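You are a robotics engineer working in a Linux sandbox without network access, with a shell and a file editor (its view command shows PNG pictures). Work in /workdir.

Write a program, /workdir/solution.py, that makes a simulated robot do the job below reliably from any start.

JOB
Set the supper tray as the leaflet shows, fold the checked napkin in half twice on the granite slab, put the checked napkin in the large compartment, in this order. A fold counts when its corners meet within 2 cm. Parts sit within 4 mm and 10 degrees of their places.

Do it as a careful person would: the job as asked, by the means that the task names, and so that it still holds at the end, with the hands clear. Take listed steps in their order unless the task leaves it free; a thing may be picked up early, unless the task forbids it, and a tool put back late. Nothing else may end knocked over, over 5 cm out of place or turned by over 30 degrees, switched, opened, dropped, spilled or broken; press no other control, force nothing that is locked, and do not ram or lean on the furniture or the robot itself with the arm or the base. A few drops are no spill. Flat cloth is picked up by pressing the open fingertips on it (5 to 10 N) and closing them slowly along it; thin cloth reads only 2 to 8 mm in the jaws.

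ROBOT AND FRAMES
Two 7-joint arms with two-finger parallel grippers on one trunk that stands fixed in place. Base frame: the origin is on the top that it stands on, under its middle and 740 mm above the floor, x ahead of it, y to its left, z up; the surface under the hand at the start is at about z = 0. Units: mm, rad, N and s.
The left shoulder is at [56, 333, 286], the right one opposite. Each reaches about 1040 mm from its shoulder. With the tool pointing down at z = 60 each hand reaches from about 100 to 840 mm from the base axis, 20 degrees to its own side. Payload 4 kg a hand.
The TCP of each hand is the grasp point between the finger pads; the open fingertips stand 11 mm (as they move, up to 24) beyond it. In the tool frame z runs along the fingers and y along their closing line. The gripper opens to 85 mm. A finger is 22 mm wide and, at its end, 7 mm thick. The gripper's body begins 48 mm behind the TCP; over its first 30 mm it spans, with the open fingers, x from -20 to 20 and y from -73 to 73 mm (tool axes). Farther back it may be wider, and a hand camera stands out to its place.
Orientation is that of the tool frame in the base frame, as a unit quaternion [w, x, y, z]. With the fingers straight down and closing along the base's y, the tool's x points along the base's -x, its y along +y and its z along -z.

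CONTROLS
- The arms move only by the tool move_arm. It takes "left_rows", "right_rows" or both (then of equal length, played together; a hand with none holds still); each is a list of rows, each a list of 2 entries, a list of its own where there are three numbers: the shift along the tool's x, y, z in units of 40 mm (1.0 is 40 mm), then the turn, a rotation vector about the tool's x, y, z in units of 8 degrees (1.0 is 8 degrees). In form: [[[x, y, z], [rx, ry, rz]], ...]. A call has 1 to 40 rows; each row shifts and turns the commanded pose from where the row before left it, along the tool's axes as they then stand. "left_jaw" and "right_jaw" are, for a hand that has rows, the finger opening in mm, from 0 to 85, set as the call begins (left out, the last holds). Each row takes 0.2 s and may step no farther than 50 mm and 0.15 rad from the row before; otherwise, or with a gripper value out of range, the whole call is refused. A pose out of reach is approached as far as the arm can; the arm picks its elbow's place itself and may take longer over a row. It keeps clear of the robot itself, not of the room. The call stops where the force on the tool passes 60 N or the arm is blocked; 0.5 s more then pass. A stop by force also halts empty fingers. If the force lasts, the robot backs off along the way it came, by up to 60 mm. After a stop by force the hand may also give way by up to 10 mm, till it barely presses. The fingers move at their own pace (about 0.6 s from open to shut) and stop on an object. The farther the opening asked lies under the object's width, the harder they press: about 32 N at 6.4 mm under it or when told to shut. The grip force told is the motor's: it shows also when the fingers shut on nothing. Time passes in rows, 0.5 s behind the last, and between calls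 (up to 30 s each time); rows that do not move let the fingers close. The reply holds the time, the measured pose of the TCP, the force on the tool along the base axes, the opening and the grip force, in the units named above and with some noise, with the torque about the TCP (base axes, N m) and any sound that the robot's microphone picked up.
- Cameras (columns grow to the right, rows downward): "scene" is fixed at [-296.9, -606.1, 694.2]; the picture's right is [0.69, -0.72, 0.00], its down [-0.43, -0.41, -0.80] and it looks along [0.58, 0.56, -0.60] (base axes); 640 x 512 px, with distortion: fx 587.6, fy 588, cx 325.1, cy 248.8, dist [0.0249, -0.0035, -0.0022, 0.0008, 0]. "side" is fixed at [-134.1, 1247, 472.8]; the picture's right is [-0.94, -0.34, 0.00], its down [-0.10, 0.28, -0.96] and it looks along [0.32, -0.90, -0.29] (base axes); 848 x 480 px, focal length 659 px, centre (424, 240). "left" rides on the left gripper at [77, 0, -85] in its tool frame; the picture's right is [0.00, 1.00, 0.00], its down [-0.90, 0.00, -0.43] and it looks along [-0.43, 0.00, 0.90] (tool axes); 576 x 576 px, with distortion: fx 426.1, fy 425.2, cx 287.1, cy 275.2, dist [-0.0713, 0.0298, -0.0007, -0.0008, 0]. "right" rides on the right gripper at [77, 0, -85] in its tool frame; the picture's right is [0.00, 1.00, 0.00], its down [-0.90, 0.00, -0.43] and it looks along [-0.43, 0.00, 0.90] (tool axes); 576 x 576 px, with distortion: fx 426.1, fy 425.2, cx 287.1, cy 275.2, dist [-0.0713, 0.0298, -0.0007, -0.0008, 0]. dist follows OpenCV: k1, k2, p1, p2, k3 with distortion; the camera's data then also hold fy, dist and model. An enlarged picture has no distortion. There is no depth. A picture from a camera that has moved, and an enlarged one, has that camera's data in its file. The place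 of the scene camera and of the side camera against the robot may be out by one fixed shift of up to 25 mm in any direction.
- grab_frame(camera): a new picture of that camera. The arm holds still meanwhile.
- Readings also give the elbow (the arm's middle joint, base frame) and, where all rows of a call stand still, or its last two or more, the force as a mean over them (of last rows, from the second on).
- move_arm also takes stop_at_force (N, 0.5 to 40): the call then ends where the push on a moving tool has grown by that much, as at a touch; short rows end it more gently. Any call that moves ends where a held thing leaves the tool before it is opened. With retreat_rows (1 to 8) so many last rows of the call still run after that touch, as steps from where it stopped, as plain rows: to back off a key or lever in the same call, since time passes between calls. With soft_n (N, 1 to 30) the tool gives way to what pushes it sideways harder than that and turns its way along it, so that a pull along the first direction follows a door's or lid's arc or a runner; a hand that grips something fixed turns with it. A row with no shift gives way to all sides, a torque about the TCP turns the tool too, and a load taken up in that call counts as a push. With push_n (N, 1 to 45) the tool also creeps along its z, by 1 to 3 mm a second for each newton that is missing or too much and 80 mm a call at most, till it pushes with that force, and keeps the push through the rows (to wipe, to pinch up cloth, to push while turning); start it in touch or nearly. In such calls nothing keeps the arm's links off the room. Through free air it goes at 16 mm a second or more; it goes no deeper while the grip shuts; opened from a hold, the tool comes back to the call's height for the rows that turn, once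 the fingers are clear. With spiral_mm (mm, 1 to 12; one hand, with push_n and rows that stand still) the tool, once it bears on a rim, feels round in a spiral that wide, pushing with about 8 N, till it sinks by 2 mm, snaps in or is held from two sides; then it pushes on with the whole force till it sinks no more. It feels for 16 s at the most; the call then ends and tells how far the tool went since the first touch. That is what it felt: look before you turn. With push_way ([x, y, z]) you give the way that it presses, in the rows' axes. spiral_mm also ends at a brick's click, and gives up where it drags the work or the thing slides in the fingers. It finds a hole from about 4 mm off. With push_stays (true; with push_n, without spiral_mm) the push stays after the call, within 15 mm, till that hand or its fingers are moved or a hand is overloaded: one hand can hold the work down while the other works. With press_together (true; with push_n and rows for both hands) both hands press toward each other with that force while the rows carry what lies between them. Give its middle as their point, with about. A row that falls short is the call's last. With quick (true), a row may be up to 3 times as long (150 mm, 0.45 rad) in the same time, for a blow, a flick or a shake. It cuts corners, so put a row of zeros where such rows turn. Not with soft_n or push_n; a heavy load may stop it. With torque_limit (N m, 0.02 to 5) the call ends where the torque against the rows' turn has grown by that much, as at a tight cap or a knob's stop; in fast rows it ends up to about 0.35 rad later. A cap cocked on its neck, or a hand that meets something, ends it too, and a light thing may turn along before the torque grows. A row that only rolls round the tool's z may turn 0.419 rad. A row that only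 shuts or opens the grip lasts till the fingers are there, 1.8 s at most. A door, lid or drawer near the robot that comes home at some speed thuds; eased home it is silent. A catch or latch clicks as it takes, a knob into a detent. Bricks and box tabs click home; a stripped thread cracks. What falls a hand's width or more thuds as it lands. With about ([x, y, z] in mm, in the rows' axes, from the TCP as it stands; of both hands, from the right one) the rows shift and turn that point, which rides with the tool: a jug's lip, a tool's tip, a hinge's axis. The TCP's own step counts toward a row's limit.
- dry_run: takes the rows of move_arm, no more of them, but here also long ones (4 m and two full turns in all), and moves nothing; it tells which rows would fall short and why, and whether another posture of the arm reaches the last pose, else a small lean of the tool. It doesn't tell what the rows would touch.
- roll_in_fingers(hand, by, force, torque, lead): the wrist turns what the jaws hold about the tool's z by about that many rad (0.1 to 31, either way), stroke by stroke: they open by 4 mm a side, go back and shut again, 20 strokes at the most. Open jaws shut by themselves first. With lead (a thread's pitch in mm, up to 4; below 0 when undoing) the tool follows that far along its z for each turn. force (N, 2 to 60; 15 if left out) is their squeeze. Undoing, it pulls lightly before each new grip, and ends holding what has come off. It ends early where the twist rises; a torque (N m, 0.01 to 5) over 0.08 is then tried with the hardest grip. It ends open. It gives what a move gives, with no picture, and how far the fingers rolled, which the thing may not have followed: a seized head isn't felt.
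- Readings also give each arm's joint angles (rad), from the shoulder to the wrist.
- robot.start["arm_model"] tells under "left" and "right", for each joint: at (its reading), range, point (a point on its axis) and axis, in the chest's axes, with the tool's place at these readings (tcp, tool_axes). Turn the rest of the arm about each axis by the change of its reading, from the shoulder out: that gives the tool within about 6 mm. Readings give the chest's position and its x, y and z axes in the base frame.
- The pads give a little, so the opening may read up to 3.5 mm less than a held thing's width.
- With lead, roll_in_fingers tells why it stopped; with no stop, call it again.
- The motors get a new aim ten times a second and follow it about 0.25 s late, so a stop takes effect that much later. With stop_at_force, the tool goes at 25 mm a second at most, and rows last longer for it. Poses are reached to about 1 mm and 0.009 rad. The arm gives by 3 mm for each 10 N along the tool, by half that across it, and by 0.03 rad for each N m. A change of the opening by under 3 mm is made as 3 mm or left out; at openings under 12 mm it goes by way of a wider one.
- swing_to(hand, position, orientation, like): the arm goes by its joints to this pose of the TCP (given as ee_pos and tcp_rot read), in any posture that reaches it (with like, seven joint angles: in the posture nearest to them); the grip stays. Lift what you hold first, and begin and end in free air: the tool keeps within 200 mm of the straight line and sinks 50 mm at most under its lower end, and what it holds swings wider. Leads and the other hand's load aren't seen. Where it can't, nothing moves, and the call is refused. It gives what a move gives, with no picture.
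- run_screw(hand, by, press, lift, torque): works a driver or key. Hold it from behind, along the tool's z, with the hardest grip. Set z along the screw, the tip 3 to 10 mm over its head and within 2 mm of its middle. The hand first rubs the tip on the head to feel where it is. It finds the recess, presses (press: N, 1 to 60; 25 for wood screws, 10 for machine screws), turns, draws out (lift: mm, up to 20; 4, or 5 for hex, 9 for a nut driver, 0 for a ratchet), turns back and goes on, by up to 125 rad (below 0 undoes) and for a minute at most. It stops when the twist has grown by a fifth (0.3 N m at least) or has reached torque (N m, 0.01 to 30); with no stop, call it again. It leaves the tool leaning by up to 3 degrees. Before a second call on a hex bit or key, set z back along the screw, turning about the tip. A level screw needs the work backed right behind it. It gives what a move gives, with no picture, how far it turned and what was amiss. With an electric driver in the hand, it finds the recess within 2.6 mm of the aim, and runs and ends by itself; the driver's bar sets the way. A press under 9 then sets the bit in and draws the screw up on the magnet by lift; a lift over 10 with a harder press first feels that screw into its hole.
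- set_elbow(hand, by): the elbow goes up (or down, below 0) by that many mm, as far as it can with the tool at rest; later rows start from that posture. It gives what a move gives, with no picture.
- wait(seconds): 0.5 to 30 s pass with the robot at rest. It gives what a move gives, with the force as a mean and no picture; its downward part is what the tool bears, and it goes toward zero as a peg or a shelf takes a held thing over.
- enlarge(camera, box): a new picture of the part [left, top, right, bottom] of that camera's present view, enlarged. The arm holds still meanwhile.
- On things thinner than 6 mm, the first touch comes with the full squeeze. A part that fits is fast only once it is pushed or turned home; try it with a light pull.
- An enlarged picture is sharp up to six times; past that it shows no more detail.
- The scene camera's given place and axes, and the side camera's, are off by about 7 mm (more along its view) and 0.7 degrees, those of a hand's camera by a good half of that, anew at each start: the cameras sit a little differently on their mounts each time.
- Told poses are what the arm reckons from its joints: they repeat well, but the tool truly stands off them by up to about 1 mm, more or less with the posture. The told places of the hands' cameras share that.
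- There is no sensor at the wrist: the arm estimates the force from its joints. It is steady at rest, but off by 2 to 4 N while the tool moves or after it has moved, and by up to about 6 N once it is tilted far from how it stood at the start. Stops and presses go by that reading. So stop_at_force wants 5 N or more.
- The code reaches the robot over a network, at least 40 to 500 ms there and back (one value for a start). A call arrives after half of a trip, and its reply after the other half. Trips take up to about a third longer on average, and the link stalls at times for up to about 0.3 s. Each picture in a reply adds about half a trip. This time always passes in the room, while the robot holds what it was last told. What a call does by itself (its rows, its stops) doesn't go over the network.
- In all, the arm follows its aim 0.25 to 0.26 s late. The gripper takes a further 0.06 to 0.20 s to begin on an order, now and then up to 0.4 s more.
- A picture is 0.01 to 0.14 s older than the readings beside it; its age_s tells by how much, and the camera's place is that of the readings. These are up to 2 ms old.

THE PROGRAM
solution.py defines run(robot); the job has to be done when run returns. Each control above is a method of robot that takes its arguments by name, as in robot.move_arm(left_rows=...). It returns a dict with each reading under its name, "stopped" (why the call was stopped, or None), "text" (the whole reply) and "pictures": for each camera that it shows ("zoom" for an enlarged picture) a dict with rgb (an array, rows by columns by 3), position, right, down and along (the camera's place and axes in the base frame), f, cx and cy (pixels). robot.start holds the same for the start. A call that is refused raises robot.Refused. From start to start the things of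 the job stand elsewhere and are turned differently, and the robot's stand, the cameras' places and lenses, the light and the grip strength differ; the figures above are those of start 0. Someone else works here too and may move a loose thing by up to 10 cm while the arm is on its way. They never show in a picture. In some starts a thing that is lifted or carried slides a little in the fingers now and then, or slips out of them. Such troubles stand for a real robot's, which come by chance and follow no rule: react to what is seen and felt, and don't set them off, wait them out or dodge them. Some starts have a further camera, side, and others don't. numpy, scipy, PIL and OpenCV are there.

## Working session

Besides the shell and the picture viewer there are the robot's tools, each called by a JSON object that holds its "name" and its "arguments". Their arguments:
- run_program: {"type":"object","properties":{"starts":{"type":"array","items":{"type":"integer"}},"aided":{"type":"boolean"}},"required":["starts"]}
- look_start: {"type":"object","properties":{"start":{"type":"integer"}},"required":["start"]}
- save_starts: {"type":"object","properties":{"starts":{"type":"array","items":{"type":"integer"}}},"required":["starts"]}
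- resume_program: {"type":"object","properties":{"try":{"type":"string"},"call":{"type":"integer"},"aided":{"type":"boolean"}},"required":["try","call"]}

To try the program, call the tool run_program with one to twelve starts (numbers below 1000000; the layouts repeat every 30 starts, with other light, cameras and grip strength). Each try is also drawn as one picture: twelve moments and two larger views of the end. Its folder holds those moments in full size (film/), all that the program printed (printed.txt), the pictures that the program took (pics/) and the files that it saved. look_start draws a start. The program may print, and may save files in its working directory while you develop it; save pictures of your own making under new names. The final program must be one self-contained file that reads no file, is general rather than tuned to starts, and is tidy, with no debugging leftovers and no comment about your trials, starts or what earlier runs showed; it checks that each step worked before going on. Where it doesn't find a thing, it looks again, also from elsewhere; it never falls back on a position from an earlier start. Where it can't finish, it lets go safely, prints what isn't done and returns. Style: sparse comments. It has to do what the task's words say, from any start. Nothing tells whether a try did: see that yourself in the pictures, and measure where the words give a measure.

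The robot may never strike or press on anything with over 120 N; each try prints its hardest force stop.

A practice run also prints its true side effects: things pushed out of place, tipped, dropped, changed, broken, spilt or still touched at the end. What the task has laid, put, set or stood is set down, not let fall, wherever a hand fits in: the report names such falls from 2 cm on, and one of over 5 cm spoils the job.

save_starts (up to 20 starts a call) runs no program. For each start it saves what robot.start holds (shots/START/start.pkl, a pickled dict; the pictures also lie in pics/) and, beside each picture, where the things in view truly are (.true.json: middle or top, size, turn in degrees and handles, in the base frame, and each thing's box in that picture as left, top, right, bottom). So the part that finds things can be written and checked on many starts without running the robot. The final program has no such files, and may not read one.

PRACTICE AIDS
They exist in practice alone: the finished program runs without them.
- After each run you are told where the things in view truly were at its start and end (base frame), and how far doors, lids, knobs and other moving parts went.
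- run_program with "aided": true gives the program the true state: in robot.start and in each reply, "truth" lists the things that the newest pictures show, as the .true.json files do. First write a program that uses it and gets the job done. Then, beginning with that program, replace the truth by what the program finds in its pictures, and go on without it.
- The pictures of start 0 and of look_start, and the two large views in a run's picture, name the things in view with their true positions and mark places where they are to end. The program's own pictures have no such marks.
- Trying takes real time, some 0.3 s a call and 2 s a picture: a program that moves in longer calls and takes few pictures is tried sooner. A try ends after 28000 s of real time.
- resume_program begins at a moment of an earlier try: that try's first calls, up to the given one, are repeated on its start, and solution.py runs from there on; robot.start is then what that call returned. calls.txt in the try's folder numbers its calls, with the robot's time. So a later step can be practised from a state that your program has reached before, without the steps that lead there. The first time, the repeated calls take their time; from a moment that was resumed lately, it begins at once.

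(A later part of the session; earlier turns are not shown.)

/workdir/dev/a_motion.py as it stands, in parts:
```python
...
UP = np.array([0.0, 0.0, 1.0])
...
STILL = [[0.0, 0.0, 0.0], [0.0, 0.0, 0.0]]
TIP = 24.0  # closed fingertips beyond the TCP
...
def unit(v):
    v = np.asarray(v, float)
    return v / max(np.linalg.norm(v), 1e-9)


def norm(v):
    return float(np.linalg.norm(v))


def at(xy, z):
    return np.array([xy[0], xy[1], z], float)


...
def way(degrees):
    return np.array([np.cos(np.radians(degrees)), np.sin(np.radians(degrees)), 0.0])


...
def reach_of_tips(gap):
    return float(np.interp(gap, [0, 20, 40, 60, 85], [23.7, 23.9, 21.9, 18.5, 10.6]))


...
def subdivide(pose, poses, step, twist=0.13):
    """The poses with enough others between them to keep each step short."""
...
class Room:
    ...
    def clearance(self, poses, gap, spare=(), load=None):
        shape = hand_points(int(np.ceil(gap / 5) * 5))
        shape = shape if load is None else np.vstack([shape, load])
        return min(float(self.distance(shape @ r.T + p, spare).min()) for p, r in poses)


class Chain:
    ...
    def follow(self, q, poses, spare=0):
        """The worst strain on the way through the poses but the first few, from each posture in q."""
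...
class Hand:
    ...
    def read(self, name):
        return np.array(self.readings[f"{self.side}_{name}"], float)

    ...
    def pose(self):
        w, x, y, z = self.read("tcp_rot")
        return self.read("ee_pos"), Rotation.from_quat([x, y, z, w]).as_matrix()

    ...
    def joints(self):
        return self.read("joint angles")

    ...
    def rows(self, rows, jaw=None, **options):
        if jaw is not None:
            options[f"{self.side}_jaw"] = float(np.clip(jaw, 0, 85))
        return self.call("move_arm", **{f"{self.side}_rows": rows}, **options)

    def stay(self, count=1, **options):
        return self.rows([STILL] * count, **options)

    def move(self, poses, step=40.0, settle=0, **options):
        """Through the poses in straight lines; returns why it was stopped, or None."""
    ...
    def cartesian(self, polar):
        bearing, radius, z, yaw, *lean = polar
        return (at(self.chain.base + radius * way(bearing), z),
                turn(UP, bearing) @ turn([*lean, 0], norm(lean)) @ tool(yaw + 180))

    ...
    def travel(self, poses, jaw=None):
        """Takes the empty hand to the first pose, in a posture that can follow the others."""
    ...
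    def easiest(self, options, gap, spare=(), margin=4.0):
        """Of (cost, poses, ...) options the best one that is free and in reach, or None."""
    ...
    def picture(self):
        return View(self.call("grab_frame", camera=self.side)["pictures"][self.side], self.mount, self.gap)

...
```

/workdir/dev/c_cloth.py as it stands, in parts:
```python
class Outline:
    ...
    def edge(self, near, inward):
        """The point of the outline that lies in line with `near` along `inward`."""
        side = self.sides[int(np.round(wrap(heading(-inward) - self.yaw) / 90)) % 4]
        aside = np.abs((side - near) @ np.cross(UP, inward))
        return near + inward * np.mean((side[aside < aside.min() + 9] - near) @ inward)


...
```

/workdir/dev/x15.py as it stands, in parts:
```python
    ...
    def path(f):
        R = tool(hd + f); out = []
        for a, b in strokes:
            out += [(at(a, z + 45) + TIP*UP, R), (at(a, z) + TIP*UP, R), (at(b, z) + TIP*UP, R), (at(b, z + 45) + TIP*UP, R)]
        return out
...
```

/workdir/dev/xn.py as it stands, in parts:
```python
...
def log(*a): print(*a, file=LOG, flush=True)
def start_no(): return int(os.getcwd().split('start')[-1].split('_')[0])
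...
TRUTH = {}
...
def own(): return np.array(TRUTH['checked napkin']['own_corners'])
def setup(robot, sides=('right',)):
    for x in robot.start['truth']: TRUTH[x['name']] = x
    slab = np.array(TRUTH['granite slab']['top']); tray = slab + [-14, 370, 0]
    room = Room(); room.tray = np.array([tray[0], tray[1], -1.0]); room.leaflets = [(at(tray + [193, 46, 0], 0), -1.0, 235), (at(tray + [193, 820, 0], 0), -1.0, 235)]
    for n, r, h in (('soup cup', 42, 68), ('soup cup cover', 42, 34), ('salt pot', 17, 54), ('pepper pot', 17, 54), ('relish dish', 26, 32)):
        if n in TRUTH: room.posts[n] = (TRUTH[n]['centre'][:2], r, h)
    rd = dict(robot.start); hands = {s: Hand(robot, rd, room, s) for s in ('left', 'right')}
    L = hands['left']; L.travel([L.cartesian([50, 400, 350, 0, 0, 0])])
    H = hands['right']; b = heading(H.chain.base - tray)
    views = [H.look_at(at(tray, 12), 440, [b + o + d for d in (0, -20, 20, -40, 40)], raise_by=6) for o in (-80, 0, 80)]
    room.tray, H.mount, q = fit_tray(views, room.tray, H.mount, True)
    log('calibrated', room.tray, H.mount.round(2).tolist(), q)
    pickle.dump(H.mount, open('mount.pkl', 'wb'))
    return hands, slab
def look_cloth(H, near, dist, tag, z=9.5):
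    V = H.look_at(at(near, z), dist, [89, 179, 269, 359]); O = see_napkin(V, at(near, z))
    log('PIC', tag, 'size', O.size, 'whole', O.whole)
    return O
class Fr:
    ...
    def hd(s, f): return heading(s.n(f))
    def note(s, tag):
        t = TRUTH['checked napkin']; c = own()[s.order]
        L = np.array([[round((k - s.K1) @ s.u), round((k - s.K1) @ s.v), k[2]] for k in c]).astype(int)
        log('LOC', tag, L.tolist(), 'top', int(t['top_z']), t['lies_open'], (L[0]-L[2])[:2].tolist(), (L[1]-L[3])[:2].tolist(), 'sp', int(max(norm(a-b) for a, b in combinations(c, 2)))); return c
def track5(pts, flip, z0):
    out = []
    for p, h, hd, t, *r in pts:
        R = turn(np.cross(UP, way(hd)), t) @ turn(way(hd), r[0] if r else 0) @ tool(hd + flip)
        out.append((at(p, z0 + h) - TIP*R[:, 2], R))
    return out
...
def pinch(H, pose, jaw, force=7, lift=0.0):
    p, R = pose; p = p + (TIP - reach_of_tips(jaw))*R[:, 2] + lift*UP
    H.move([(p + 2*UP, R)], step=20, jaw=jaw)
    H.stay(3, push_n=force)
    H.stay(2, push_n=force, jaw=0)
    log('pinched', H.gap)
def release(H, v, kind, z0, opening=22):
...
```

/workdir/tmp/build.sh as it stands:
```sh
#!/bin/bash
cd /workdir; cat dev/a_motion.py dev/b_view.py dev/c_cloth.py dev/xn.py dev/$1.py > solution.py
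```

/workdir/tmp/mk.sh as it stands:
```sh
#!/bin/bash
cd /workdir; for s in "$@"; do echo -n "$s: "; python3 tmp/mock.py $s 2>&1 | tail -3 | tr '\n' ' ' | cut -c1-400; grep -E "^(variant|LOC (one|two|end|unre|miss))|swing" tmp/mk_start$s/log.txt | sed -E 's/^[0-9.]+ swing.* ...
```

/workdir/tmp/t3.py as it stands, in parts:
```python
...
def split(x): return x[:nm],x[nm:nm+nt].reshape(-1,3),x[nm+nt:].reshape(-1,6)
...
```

View /workdir/tmp/m1.png

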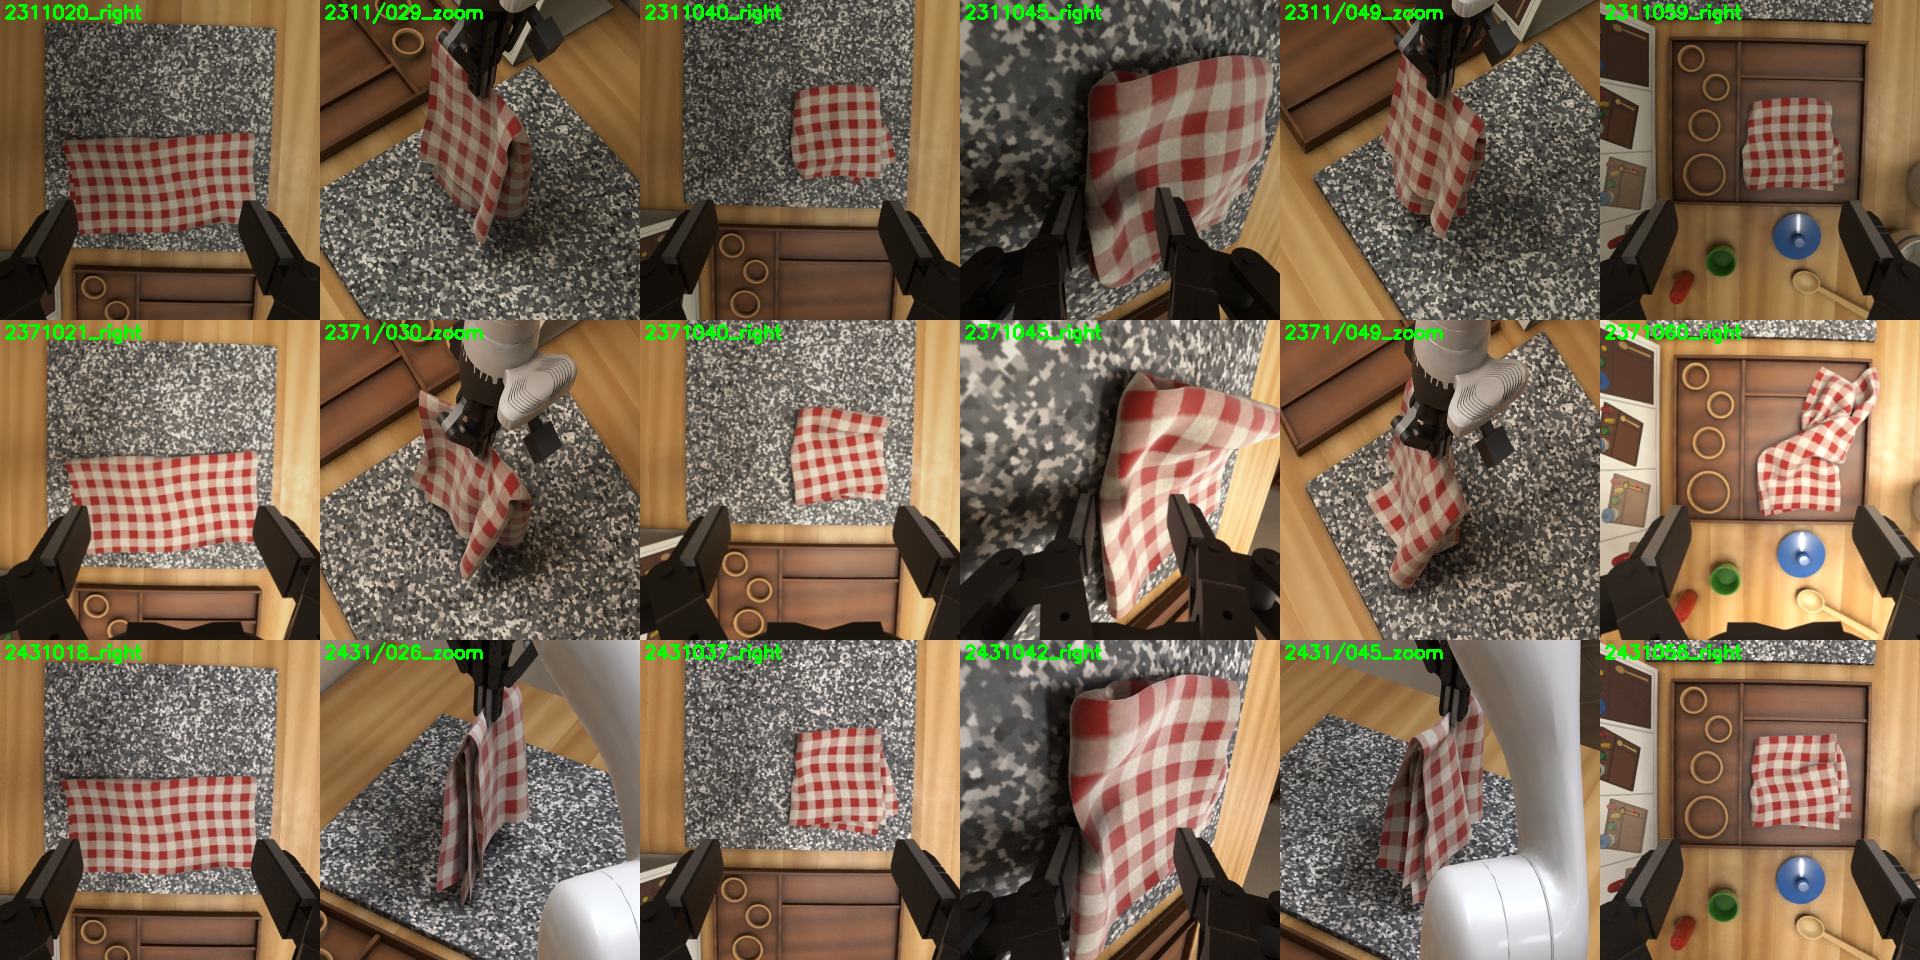

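```bash
cd /workdir; sed -i 's/L.cartesian(\[50, 400, 350, 0, 0, 0\])/L.cartesian([118, 420, 350, 0, 0, 0])/' dev/xn.py; cat >> dev/xn.py <<'E'
import json
def rec(kind, **k):
    with open('rec.jsonl', 'a') as f: print(json.dumps(dict(kind=kind, **k), default=lambda x: np.round(np.asarray(x, float), 1).tolist()), file=f)
def loc(F): return np.array([[(k - F.K1) @ F.u, (k - F.K1) @ F.v, k[2]] for k in own()[F.order]])
def roll2(F, g, end, D, P):
    phi, h, k, last, tilt, rise, hd0 = (P[x] for x in 'phi h k last tilt rise hd0'.split()); t0 = P.get('t0', 0)
    D0 = norm(at(end - g, 0)); f0 = np.degrees(np.arctan2((end-g) @ F.u, (end-g) @ F.v)); y1 = k*phi - hd0
    pts = [(g, 0, F.hd(hd0), t0), (g + 0.3*rise*F.n(hd0), 0.6*rise, F.hd(hd0*0.7 + y1*0.3), t0 + (tilt-t0)*0.6), (g + 0.9*rise*F.n((phi + hd0)/2), rise, F.hd(hd0*0.3 + y1*0.7), tilt), (g + D*F.n(phi), 10 + h, F.hd(y1), tilt, P['roll']*0.5)]
    for s in np.linspace(0, 1, 7)[1:]:
        f = phi + (f0-phi)*s; b = np.sin(np.pi*s)
        pts.append((g + (D + (D0-D)*s + P['bulge']*b)*F.n(f), h if s < 0.9 else 12, F.hd(k*phi*(1-s) + last*s - hd0 + P['ymid']*b), min(tilt, 30 + 45*(1-s)), P['roll']*(b if s > 0.5 else 0.5 + b/2)))
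    return pts
def pinch2(H, F, inner, hd, flip, jaw, dh, force, still, ztop):
    """inner: where the inner finger's face stands."""
    n = way(hd); tl = lambda g: -np.degrees(np.arcsin(min(dh/max(g, 14), 0.14)))
    p, R = track5([(inner - jaw/2*n, -dh/2, hd, tl(jaw))], flip, ztop)[0]
    p = p + (TIP - reach_of_tips(jaw))*R[:, 2]
    H.move([(p + 2*UP, R)], step=20, jaw=jaw, settle=1)
    H.stay(3, push_n=force)
    gs = [jaw] + [g for g in np.arange(jaw - 8, 13, -8)] + [0]
    for g0, g1 in zip(gs, gs[1:]):
        R = H.pose[1]
        shift = R.T @ (n*(g0 - g1)/2*still*(1 if g1 else 0.5)) - [0, 0, reach_of_tips(g1) - reach_of_tips(g0)]
        spin = R.T @ np.cross(UP, n)*(tl(g1) - tl(g0))
        H.rows([[(shift/40).tolist(), (spin/8).tolist()], STILL], jaw=g1, push_n=force)
    log('pinched', H.gap)
def feasible(H, W, gap=0):
    return H.room.clearance(W, gap, ('table',)) > 8 and H.chain.follow(H.joints[None], subdivide(H.pose, W, 40))[0] < 0.97
E
cat > dev/x16.py <<'E'
# a, jaw, over, hd0, still
G1 = [(74, 36, 0, 0, 0), (74, 38, -1, 0, 0), (84, 36, 0, 0, 0), (74, 38, 0, 0, 1), (60, 38, -1, 12, 0), (74, 38, -1, 10, 0),
      (45, 40, -1, 22, 0), (30, 42, -1, 35, 0), (84, 38, 0, 0, 1), (74, 40, -2, 0, 0), (60, 38, 0, 12, 1), (74, 38, -1, -8, 0)]
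BASE = dict(phi=24, short=.96, rise=45, h=20, k=2, last=-15, tilt=38, bulge=0, ymid=0, roll=0, step=25)
def draw(rng, wide=1.0):
    U = rng.uniform
    P = dict(phi=U(17, 31), short=U(.84, 1.04), rise=U(28, 55), h=U(8, 36), k=U(1.0, 2.4), last=U(-24, -2), tilt=U(15, 45), bulge=U(-18, 10), ymid=U(-28, 10), roll=U(-20, 20), step=U(15, 45))
    return {x: BASE[x] + (P[x] - BASE[x])*wide for x in P}
def run(robot):
    hands, slab = setup(robot); H = hands['right']; s = start_no(); i = (s//30) % 12; rng = np.random.default_rng(s)
    a, jaw, over, hd0, still = G1[i]; log('variant', G1[i])
    O = look_cloth(H, slab, 520, 'flat'); order = [1, 2, 0, 3]
    K = own()[order]; u = unit(at(K[1]-K[0], 0)); v = at(K[2]-K[0], 0); v = unit(v - (v @ u)*u)
    F = Fr(K[0], u, v, order); n = F.n(hd0)
    e = at(O.edge(F.P(a, 0), v), 0); inner = e + (jaw + over)*n; m = (inner - F.K1) @ v + 2; aa = (inner - F.K1) @ u
    g = inner - jaw/2*n*(1 - 0.85*still)
    def plan(P, fl, target):
        P['hd0'] = hd0; phi = np.radians(P['phi'])
        D = 2*((161.5 - m)*np.cos(phi) - aa*np.sin(phi))*P['short']
        return track5(roll2(F, g, target + aa*u + (10 - m)*v, D, P), fl, 9.5)
    pre = lambda W: [(W[0][0] + 50*UP, W[0][1])] + W
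    b = H.easiest([(0.02*(45 - t), pre(plan(dict(BASE, tilt=t), f, at(K[2], 0) - (12*u + 20*v)*(1 - still))), f) for t in (45, 38, 30, 22) for f in (90, -90)], jaw, spare=('table',))
    fl = b[2]; H.travel(b[1], jaw=jaw)
    if still: pinch2(H, F, inner, F.hd(hd0), fl, jaw, 0, 7, 1, 9.5)
    else: pinch(H, b[1][1], jaw)
    H.picture(); home = H.pose; rec('grip', G=G1[i], gap=H.gap, K=loc(F), top=TRUTH['checked napkin']['top_z'])
    if H.gap < 1.2: log('LOC missed'); return
    best = None
    for trial in range(14):
        for _ in range(40):
            P = draw(rng, 0.15 if trial == 0 else 1) if trial < 10 or best is None else {x: best[1][x] + 0.12*(y - BASE[x]) for x, y in draw(rng).items()}
            W = plan(P, fl, at(own()[order[2]], 0))
            if feasible(H, W): break
        else: log('LOC unreachable'); return
        before = loc(F)
        if H.move(W[1:4], step=P['step']): log('LOC slipped'); return
        mid = loc(F); H.move(W[4:], step=P['step']); L = loc(F); err = norm(L[1] - L[3])
        rec('trial', G=G1[i], n=trial, P={x: round(float(y), 2) for x, y in P.items()}, before=before, mid=mid, held=L)
        if best is None or err < best[0]: best = (err, P)
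        if trial >= 9 and err < 22: break
        if trial == 13: return
        H.move(W[-2:0:-1] + [(home[0] + 3*UP, home[1])], step=30)
    release(H, v, 0, 9.5)
    O = look_cloth(H, slab + 70*v, 470, 'one', 10.5); K1, K2, K3, K4 = F.note('one'); rec('one', G=G1[i], K=loc(F))
    if norm(K1 - K3) > 30: return
    PV = [(48, -4, 2.0, 7, 1), (53, -4, 2.0, 7, 1), (48, -4, 1.2, 7, 1), (48, -4, 2.8, 7, 1), (42, 2, 1.0, 12, 1), (42, 2, 1.0, 12, 0), (48, -4, 2.0, 12, 1)]
    for trial in range(4):
        jaw, over, dh, force, st = pv = PV[rng.integers(len(PV))]
        K1, K2, K3, K4 = own()[order]; v2 = unit(at(K4-K3, 0)); u2 = unit(-v - (-v @ v2)*v2); G = Fr(K3, u2, v2, order); a = 45
        e = at(O.edge(G.P(a, 0), v2), 0); inner = e + (jaw + over)*v2; m = jaw + over; off = (e - G.K1) @ v2
        g = inner - jaw/2*v2*(1 - 0.85*st); goal = at((K2 + K4)/2, 0)
        def plan2(t, f):
            D = 2*((161.5 - m - 2)*np.cos(np.radians(20)) - a*np.sin(np.radians(20)))*0.85
            return track5(roll2(G, g, goal + a*u2 + (10 - m - off)*v2, D, dict(BASE, phi=20, h=25, last=-8, tilt=t, hd0=0)), f, 10.5)
        b = H.easiest([(0.02*(45 - t), pre(plan2(t, f)), f) for t in (45, 38, 30, 22) for f in (90, -90)], jaw, spare=('table',))
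        if b is None: log('LOC unreachable'); return
        W = b[1]; H.travel(W, jaw=jaw); before = loc(G)
        pinch2(H, G, inner, G.hd(0), b[2], jaw, dh, force, st, 10.5); H.picture(); gap = H.gap; home = H.pose; shut = loc(G)
        H.move([(home[0] + 45*UP + 15*v2, home[1])], step=20); up = loc(G); both = min(up[0, 2], up[2, 2]) > 16
        rec('pinch', V=pv, gap=gap, off=off, before=before, shut=shut, up=up, both=bool(both))
        if both and trial >= 2:
            H.move(W[3:], step=25); held = loc(G); release(H, v2, 0, 10.5)
            look_cloth(H, goal + 80*u2 - 80*v2, 400, 'two', 12); G.note('two'); rec('two', V=pv, held=held, K=loc(G)); return
        H.move([(home[0] + 4*UP, home[1])], step=20); H.stay(1, jaw=jaw + 10); H.move([(home[0] + 60*UP, home[1])])
        O = look_cloth(H, slab + 70*v, 470, 'again', 10.5)
E
bash tmp/build.sh x16; rm -rf tmp/mk_start*; bash tmp/mk.sh 3961 4051 4171 2>&1 | tail -5; cat tmp/mock.py | head -80 | cut -c1-200
```

```text
variant (74, 36, 0, 0, 0);swing;LOC unreachable;
4051: cpu 1.7 rows 130 
variant (74, 38, 0, 0, 1);swing;LOC unreachable;
4171: cpu 1.4 rows 123 
variant (30, 42, -1, 35, 0);swing;LOC unreachable;
import pickle,sys,os,importlib.util,numpy as np,json,cv2,time
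from scipy.spatial.transform import Rotation
spec=importlib.util.spec_from_file_location('solution','/workdir/solution.py')
os.makedirs('/workdir/tmp/mk_start%s'%sys.argv[1],exist_ok=True); os.chdir('/workdir/tmp/mk_start%s'%sys.argv[1]); open('log.txt','w').close()
S=importlib.util.module_from_spec(spec); spec.loader.exec_module(S)
class Robot:
    class Refused(Exception): pass
    def __init__(s,n):
        s.start=pickle.load(open('/workdir/shots/%d/start.pkl'%(n%30),'rb')); s.r=dict(s.start); s.ch={h:S.Chain(s.start,h) for h in('left','right')}; s.n=0
        s.t0=[t for c in ('right','left','scene') for t in json.load(open('/workdir/shots/%d/pics/000_%s.true.json'%(n%30,c)))['things']]
        s.c=np.array([t for t in s.t0 if t['name']=='checked napkin'][0]['own_corners']); s.start['truth']=s.truth(); s.rows=0
    def truth(s):
        out=[dict(t) for t in s.t0]
        for t in out:
            if t['name']=='checked napkin': t['own_corners']=s.c.tolist()
        return out
    def out(s,text=''):
        s.r.update(text=text,stopped=None,truth=s.truth()); return dict(s.r)
    def put(s,h,p,R,q):
        x,y,z,w=Rotation.from_matrix(R).as_quat(); s.r[h+'_ee_pos']=p.round(1).tolist(); s.r[h+'_tcp_rot']=[w,x,y,z]; s.r[h+'_joint angles']=q.tolist()
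    def move_arm(s,**k):
        for h in('left','right'):
            if h+'_rows' not in k: continue
            p=np.array(s.r[h+'_ee_pos'])
            if h+'_jaw' in k:
                if s.r[h+'_finger_gap']>5 and k[h+'_jaw']<5: s.g=p
                if s.r[h+'_finger_gap']<5 and k[h+'_jaw']>5 and p[2]<80:
                    d=(p-s.g)[:2]; ax=int(abs(d[1])>abs(d[0])); sg=np.sign(d[ax]); c=s.c.copy()
                    if s.n<2:
                        for i in range(4):
                            if (c[i,ax]-c[:,ax].mean())*sg<0:
                                j=min((j for j in range(4) if (c[j,ax]-c[:,ax].mean())*sg>0),key=lambda j:abs(c[j,1-ax]-c[i,1-ax])); s.c[i]=c[j]
                        s.c[:,ax]-=20*sg
                    s.n+=1
                s.r[h+'_finger_gap']=max(k[h+'_jaw'],4.0)
            w,x,y,z=s.r[h+'_tcp_rot']; R=Rotation.from_quat([x,y,z,w]).as_matrix(); q=np.array([s.r[h+'_joint angles']])
            assert 1<=len(k[h+'_rows'])<=40
            for d,r in k[h+'_rows']:
                assert np.linalg.norm(d)*40<=50 and np.linalg.norm(r)*8<=8.6; s.rows+=1
                p=p+R@np.array(d)*40; R=R@Rotation.from_rotvec(np.radians(8*np.array(r))).as_matrix(); q,_,_=s.ch[h].approach(q,(p,R),3)
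            s.put(h,p,R,q[0])
        return s.out()
    def swing_to(s,hand,position,orientation,like):
        w,x,y,z=orientation; s.put(hand,np.array(position),Rotation.from_quat([x,y,z,w]).as_matrix(),np.array(like)); return s.out()
    def grab_frame(s,camera): return {'pictures':{camera:s.start['pictures'].get(camera)},'truth':s.truth(),'text':''}
    def enlarge(s,camera,box): return {'pictures':{'zoom':s.start['pictures'].get(camera)},'truth':s.truth(),'text':''}
R=Robot(int(sys.argv[1]))
def fake(view,near,half=270):
    c=R.c.copy(); lo,hi=c.min(0),c.max(0); mid=np.array([t for t in R.t0 if t['name']=='granite slab'][0]['top'])
    for ax in (0,1):
        if hi[ax]-lo[ax]<100:
            if lo[ax]>mid[ax]: lo[ax]=hi[ax]-157
            else: hi[ax]=lo[ax]+157
    ce=(lo+hi)/2; sz=(hi-lo)/2
    O=S.Outline(ce,0,[np.array([ce+sz[k%2]*S.way(90*k)+t*S.way(90*k+90) for t in np.arange(-sz[1-k%2]+12,sz[1-k%2]-12,3)]) for k in range(4)]); O.whole=True; return O
S.see_napkin=fake; S.fit_tray=lambda v,p,m,c,**k:(p,m,1.0)
t=time.time(); S.run(R); print('cpu %.1f rows %d'%(time.time()-t,R.rows),end=' ')
```

```bash
cd /workdir; sed -i 's/^def feasible(H, W, gap=0):/def feasible(H, W, gap=0):\n    if os.environ.get("DBG"): log("feas", H.room.clearance(W, gap, ("table",)), H.chain.follow(H.joints[None], subdivide(H.pose, W, 40)), H.joints.round(2).tolist())/' dev/xn.py; bash tmp/build.sh x16; DBG=1 python tmp/mock.py 3961; grep -E "feas" tmp/mk_start3961/log.txt | head -5; grep -vE "feas" tmp/mk_start3961/log.txt | tail -8 | cut -c1-250; cut -c1-300 tmp/mk_start3961/rec.jsonl
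```

```text
cpu 2.3 rows 123 feas 17.13287458008177 [1.] [-1.2, 1.1, 0.09, 0.91, -0.09, 1.14, 1.24]
feas 17.132874580081754 [1.2] [-1.2, 1.1, 0.09, 0.91, -0.09, 1.14, 1.24]
feas 17.13287458008176 [1.3] [-1.2, 1.1, 0.09, 0.91, -0.09, 1.14, 1.24]
feas 17.132874580081776 [1.1] [-1.2, 1.1, 0.09, 0.91, -0.09, 1.14, 1.24]
feas 17.132874580081776 [1.2] [-1.2, 1.1, 0.09, 0.91, -0.09, 1.14, 1.24]
0.0 move_arm right {'right_rows': 4, 'right_jaw': 85.0} -> [316.0, -805.0, 428.9] F [0.0, 0.0, 0.0] T [0.0, 0.0, 0.0] gap 85.0 0.0 q [-1.2, 0.5, 0.01, 0.83, -0.23, 1.72, 1.15] [''] real 0.0
PIC flat size [330. 338.] whole True
0.0 move_arm right {'right_rows': 13, 'right_jaw': 36.0} -> [276.2, -954.1, 83.5] F [0.0, 0.0, 0.0] T [0.0, 0.0, 0.0] gap 36.0 0.0 q [-1.2, 1.04, 0.1, 0.87, -0.09, 1.24, 1.24] [''] real 0.0
0.0 move_arm right {'right_rows': 3, 'right_jaw': 36.0} -> [276.2, -954.1, 33.8] F [0.0, 0.0, 0.0] T [0.0, 0.0, 0.0] gap 36.0 0.0 q [-1.2, 1.1, 0.09, 0.91, -0.09, 1.14, 1.24] [''] real 0.0
0.0 move_arm right {'right_rows': 3, 'push_n': 7} -> [276.2, -954.1, 33.8] F [0.0, 0.0, 0.0] T [0.0, 0.0, 0.0] gap 36.0 0.0 q [-1.2, 1.1, 0.09, 0.91, -0.09, 1.14, 1.24] [''] real 0.0
0.0 move_arm right {'right_rows': 2, 'push_n': 7, 'right_jaw': 0.0} -> [276.2, -954.1, 33.8] F [0.0, 0.0, 0.0] T [0.0, 0.0, 0.0] gap 4.0 0.0 q [-1.2, 1.1, 0.09, 0.91, -0.09, 1.14, 1.24] [''] real 0.0
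pinched 4.0
LOC unreachable
{"kind": "grip", "G": [74, 36, 0, 0, 0], "gap": 4.0, "K": [[0.0, 0.0, 9.0], [323.3, 0.0, 9.0], [-7.0, 324.0, 9.0], [316.3, 324.0, 9.0]], "top": 11.0}
{"kind": "grip", "G": [74, 36, 0, 0, 0], "gap": 4.0, "K": [[0.0, 0.0, 9.0], [323.3, 0.0, 9.0], [-7.0, 324.0, 9.0], [316.3, 324.0, 9.0]], "top": 11.0}
```

```bash
cd /workdir; python - <<'E'
import re
s=open('dev/x16.py').read()
s=s.replace("order = [1, 2, 0, 3]\n","order = option(slab)\n")
s=s.replace("def run(robot):","def option(slab): return [1, 2, 0, 3] if slab[1] < -700 else [3, 0, 2, 1] if slab[1] < -400 else [0, 1, 3, 2]\ndef run(robot):")
s=s.replace("for _ in range(40):\n            P = draw(rng, 0.15 if trial == 0 else 1)","for tries in range(60):\n            P = draw(rng, 0.15 if trial == 0 and tries < 5 else 1)")
s=s.replace("n=trial, P=","n=trial, tries=tries, P=")
open('dev/x16.py','w').write(s)
s=open('dev/xn.py').read()
s=s.replace("L = hands['left']; L.travel([L.cartesian([118, 420, 350, 0, 0, 0])])","L = hands['left']; L.travel([L.cartesian([118, 420, 350, 0, 0, 0])])")
open('dev/xn.py','w').write(s)
E
bash tmp/build.sh x16; rm -rf tmp/mk_start*; for s in 3961 3963 3983 3960 3962 3973 3967; do python tmp/mock.py $s 2>&1 | tail -1; python - <<E
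import json,os
f='/workdir/tmp/mk_start$s/rec.jsonl'
if os.path.exists(f):
    R=[json.loads(l) for l in open(f)]; print($s%30,[r['tries'] for r in R if r['kind']=='trial'],[round(r['P']['tilt']) for r in R if r['kind']=='trial'])
E
done
```

```text
cpu 1.8 rows 800 1 [5, 0, 0, 0, 2, 0, 0, 1, 0, 0, 0, 0, 0, 0] [28, 42, 32, 27, 20, 40, 41, 22, 20, 15, 27, 25, 27, 27]
cpu 1.7 rows 792 3 [0, 0, 0, 0, 0, 1, 0, 0, 0, 0, 0, 0, 0, 0] [38, 26, 20, 32, 38, 21, 16, 16, 27, 34, 38, 37, 37, 39]
cpu 1.4 rows 771 23 [0, 0, 0, 0, 0, 0, 0, 0, 0, 0, 0, 0, 0, 0] [37, 44, 28, 29, 19, 15, 20, 39, 30, 25, 38, 36, 38, 37]
cpu 1.6 rows 638 0 [10, 0, 1, 2, 5, 3, 5, 2, 0, 3, 0, 0, 0, 0] [17, 17, 19, 16, 20, 17, 15, 22, 21, 16, 17, 16, 15, 16]
cpu 1.5 rows 701 2 [7, 0, 2, 0, 2, 0, 3, 2, 0, 0, 0, 0] [23, 18, 16, 19, 18, 24, 20, 23, 21, 22, 22, 22]
cpu 1.4 rows 681 13 [6, 1, 1, 4, 2, 1, 0, 0, 0, 0, 0, 0, 0, 0] [17, 23, 20, 15, 15, 21, 17, 16, 21, 18, 16, 16, 15, 14]
cpu 1.4 rows 760 7 [10, 2, 1, 0, 1, 4, 1, 6, 2, 1, 0, 0, 0, 0] [19, 15, 17, 21, 22, 19, 18, 21, 23, 20, 18, 18, 19, 18]
```

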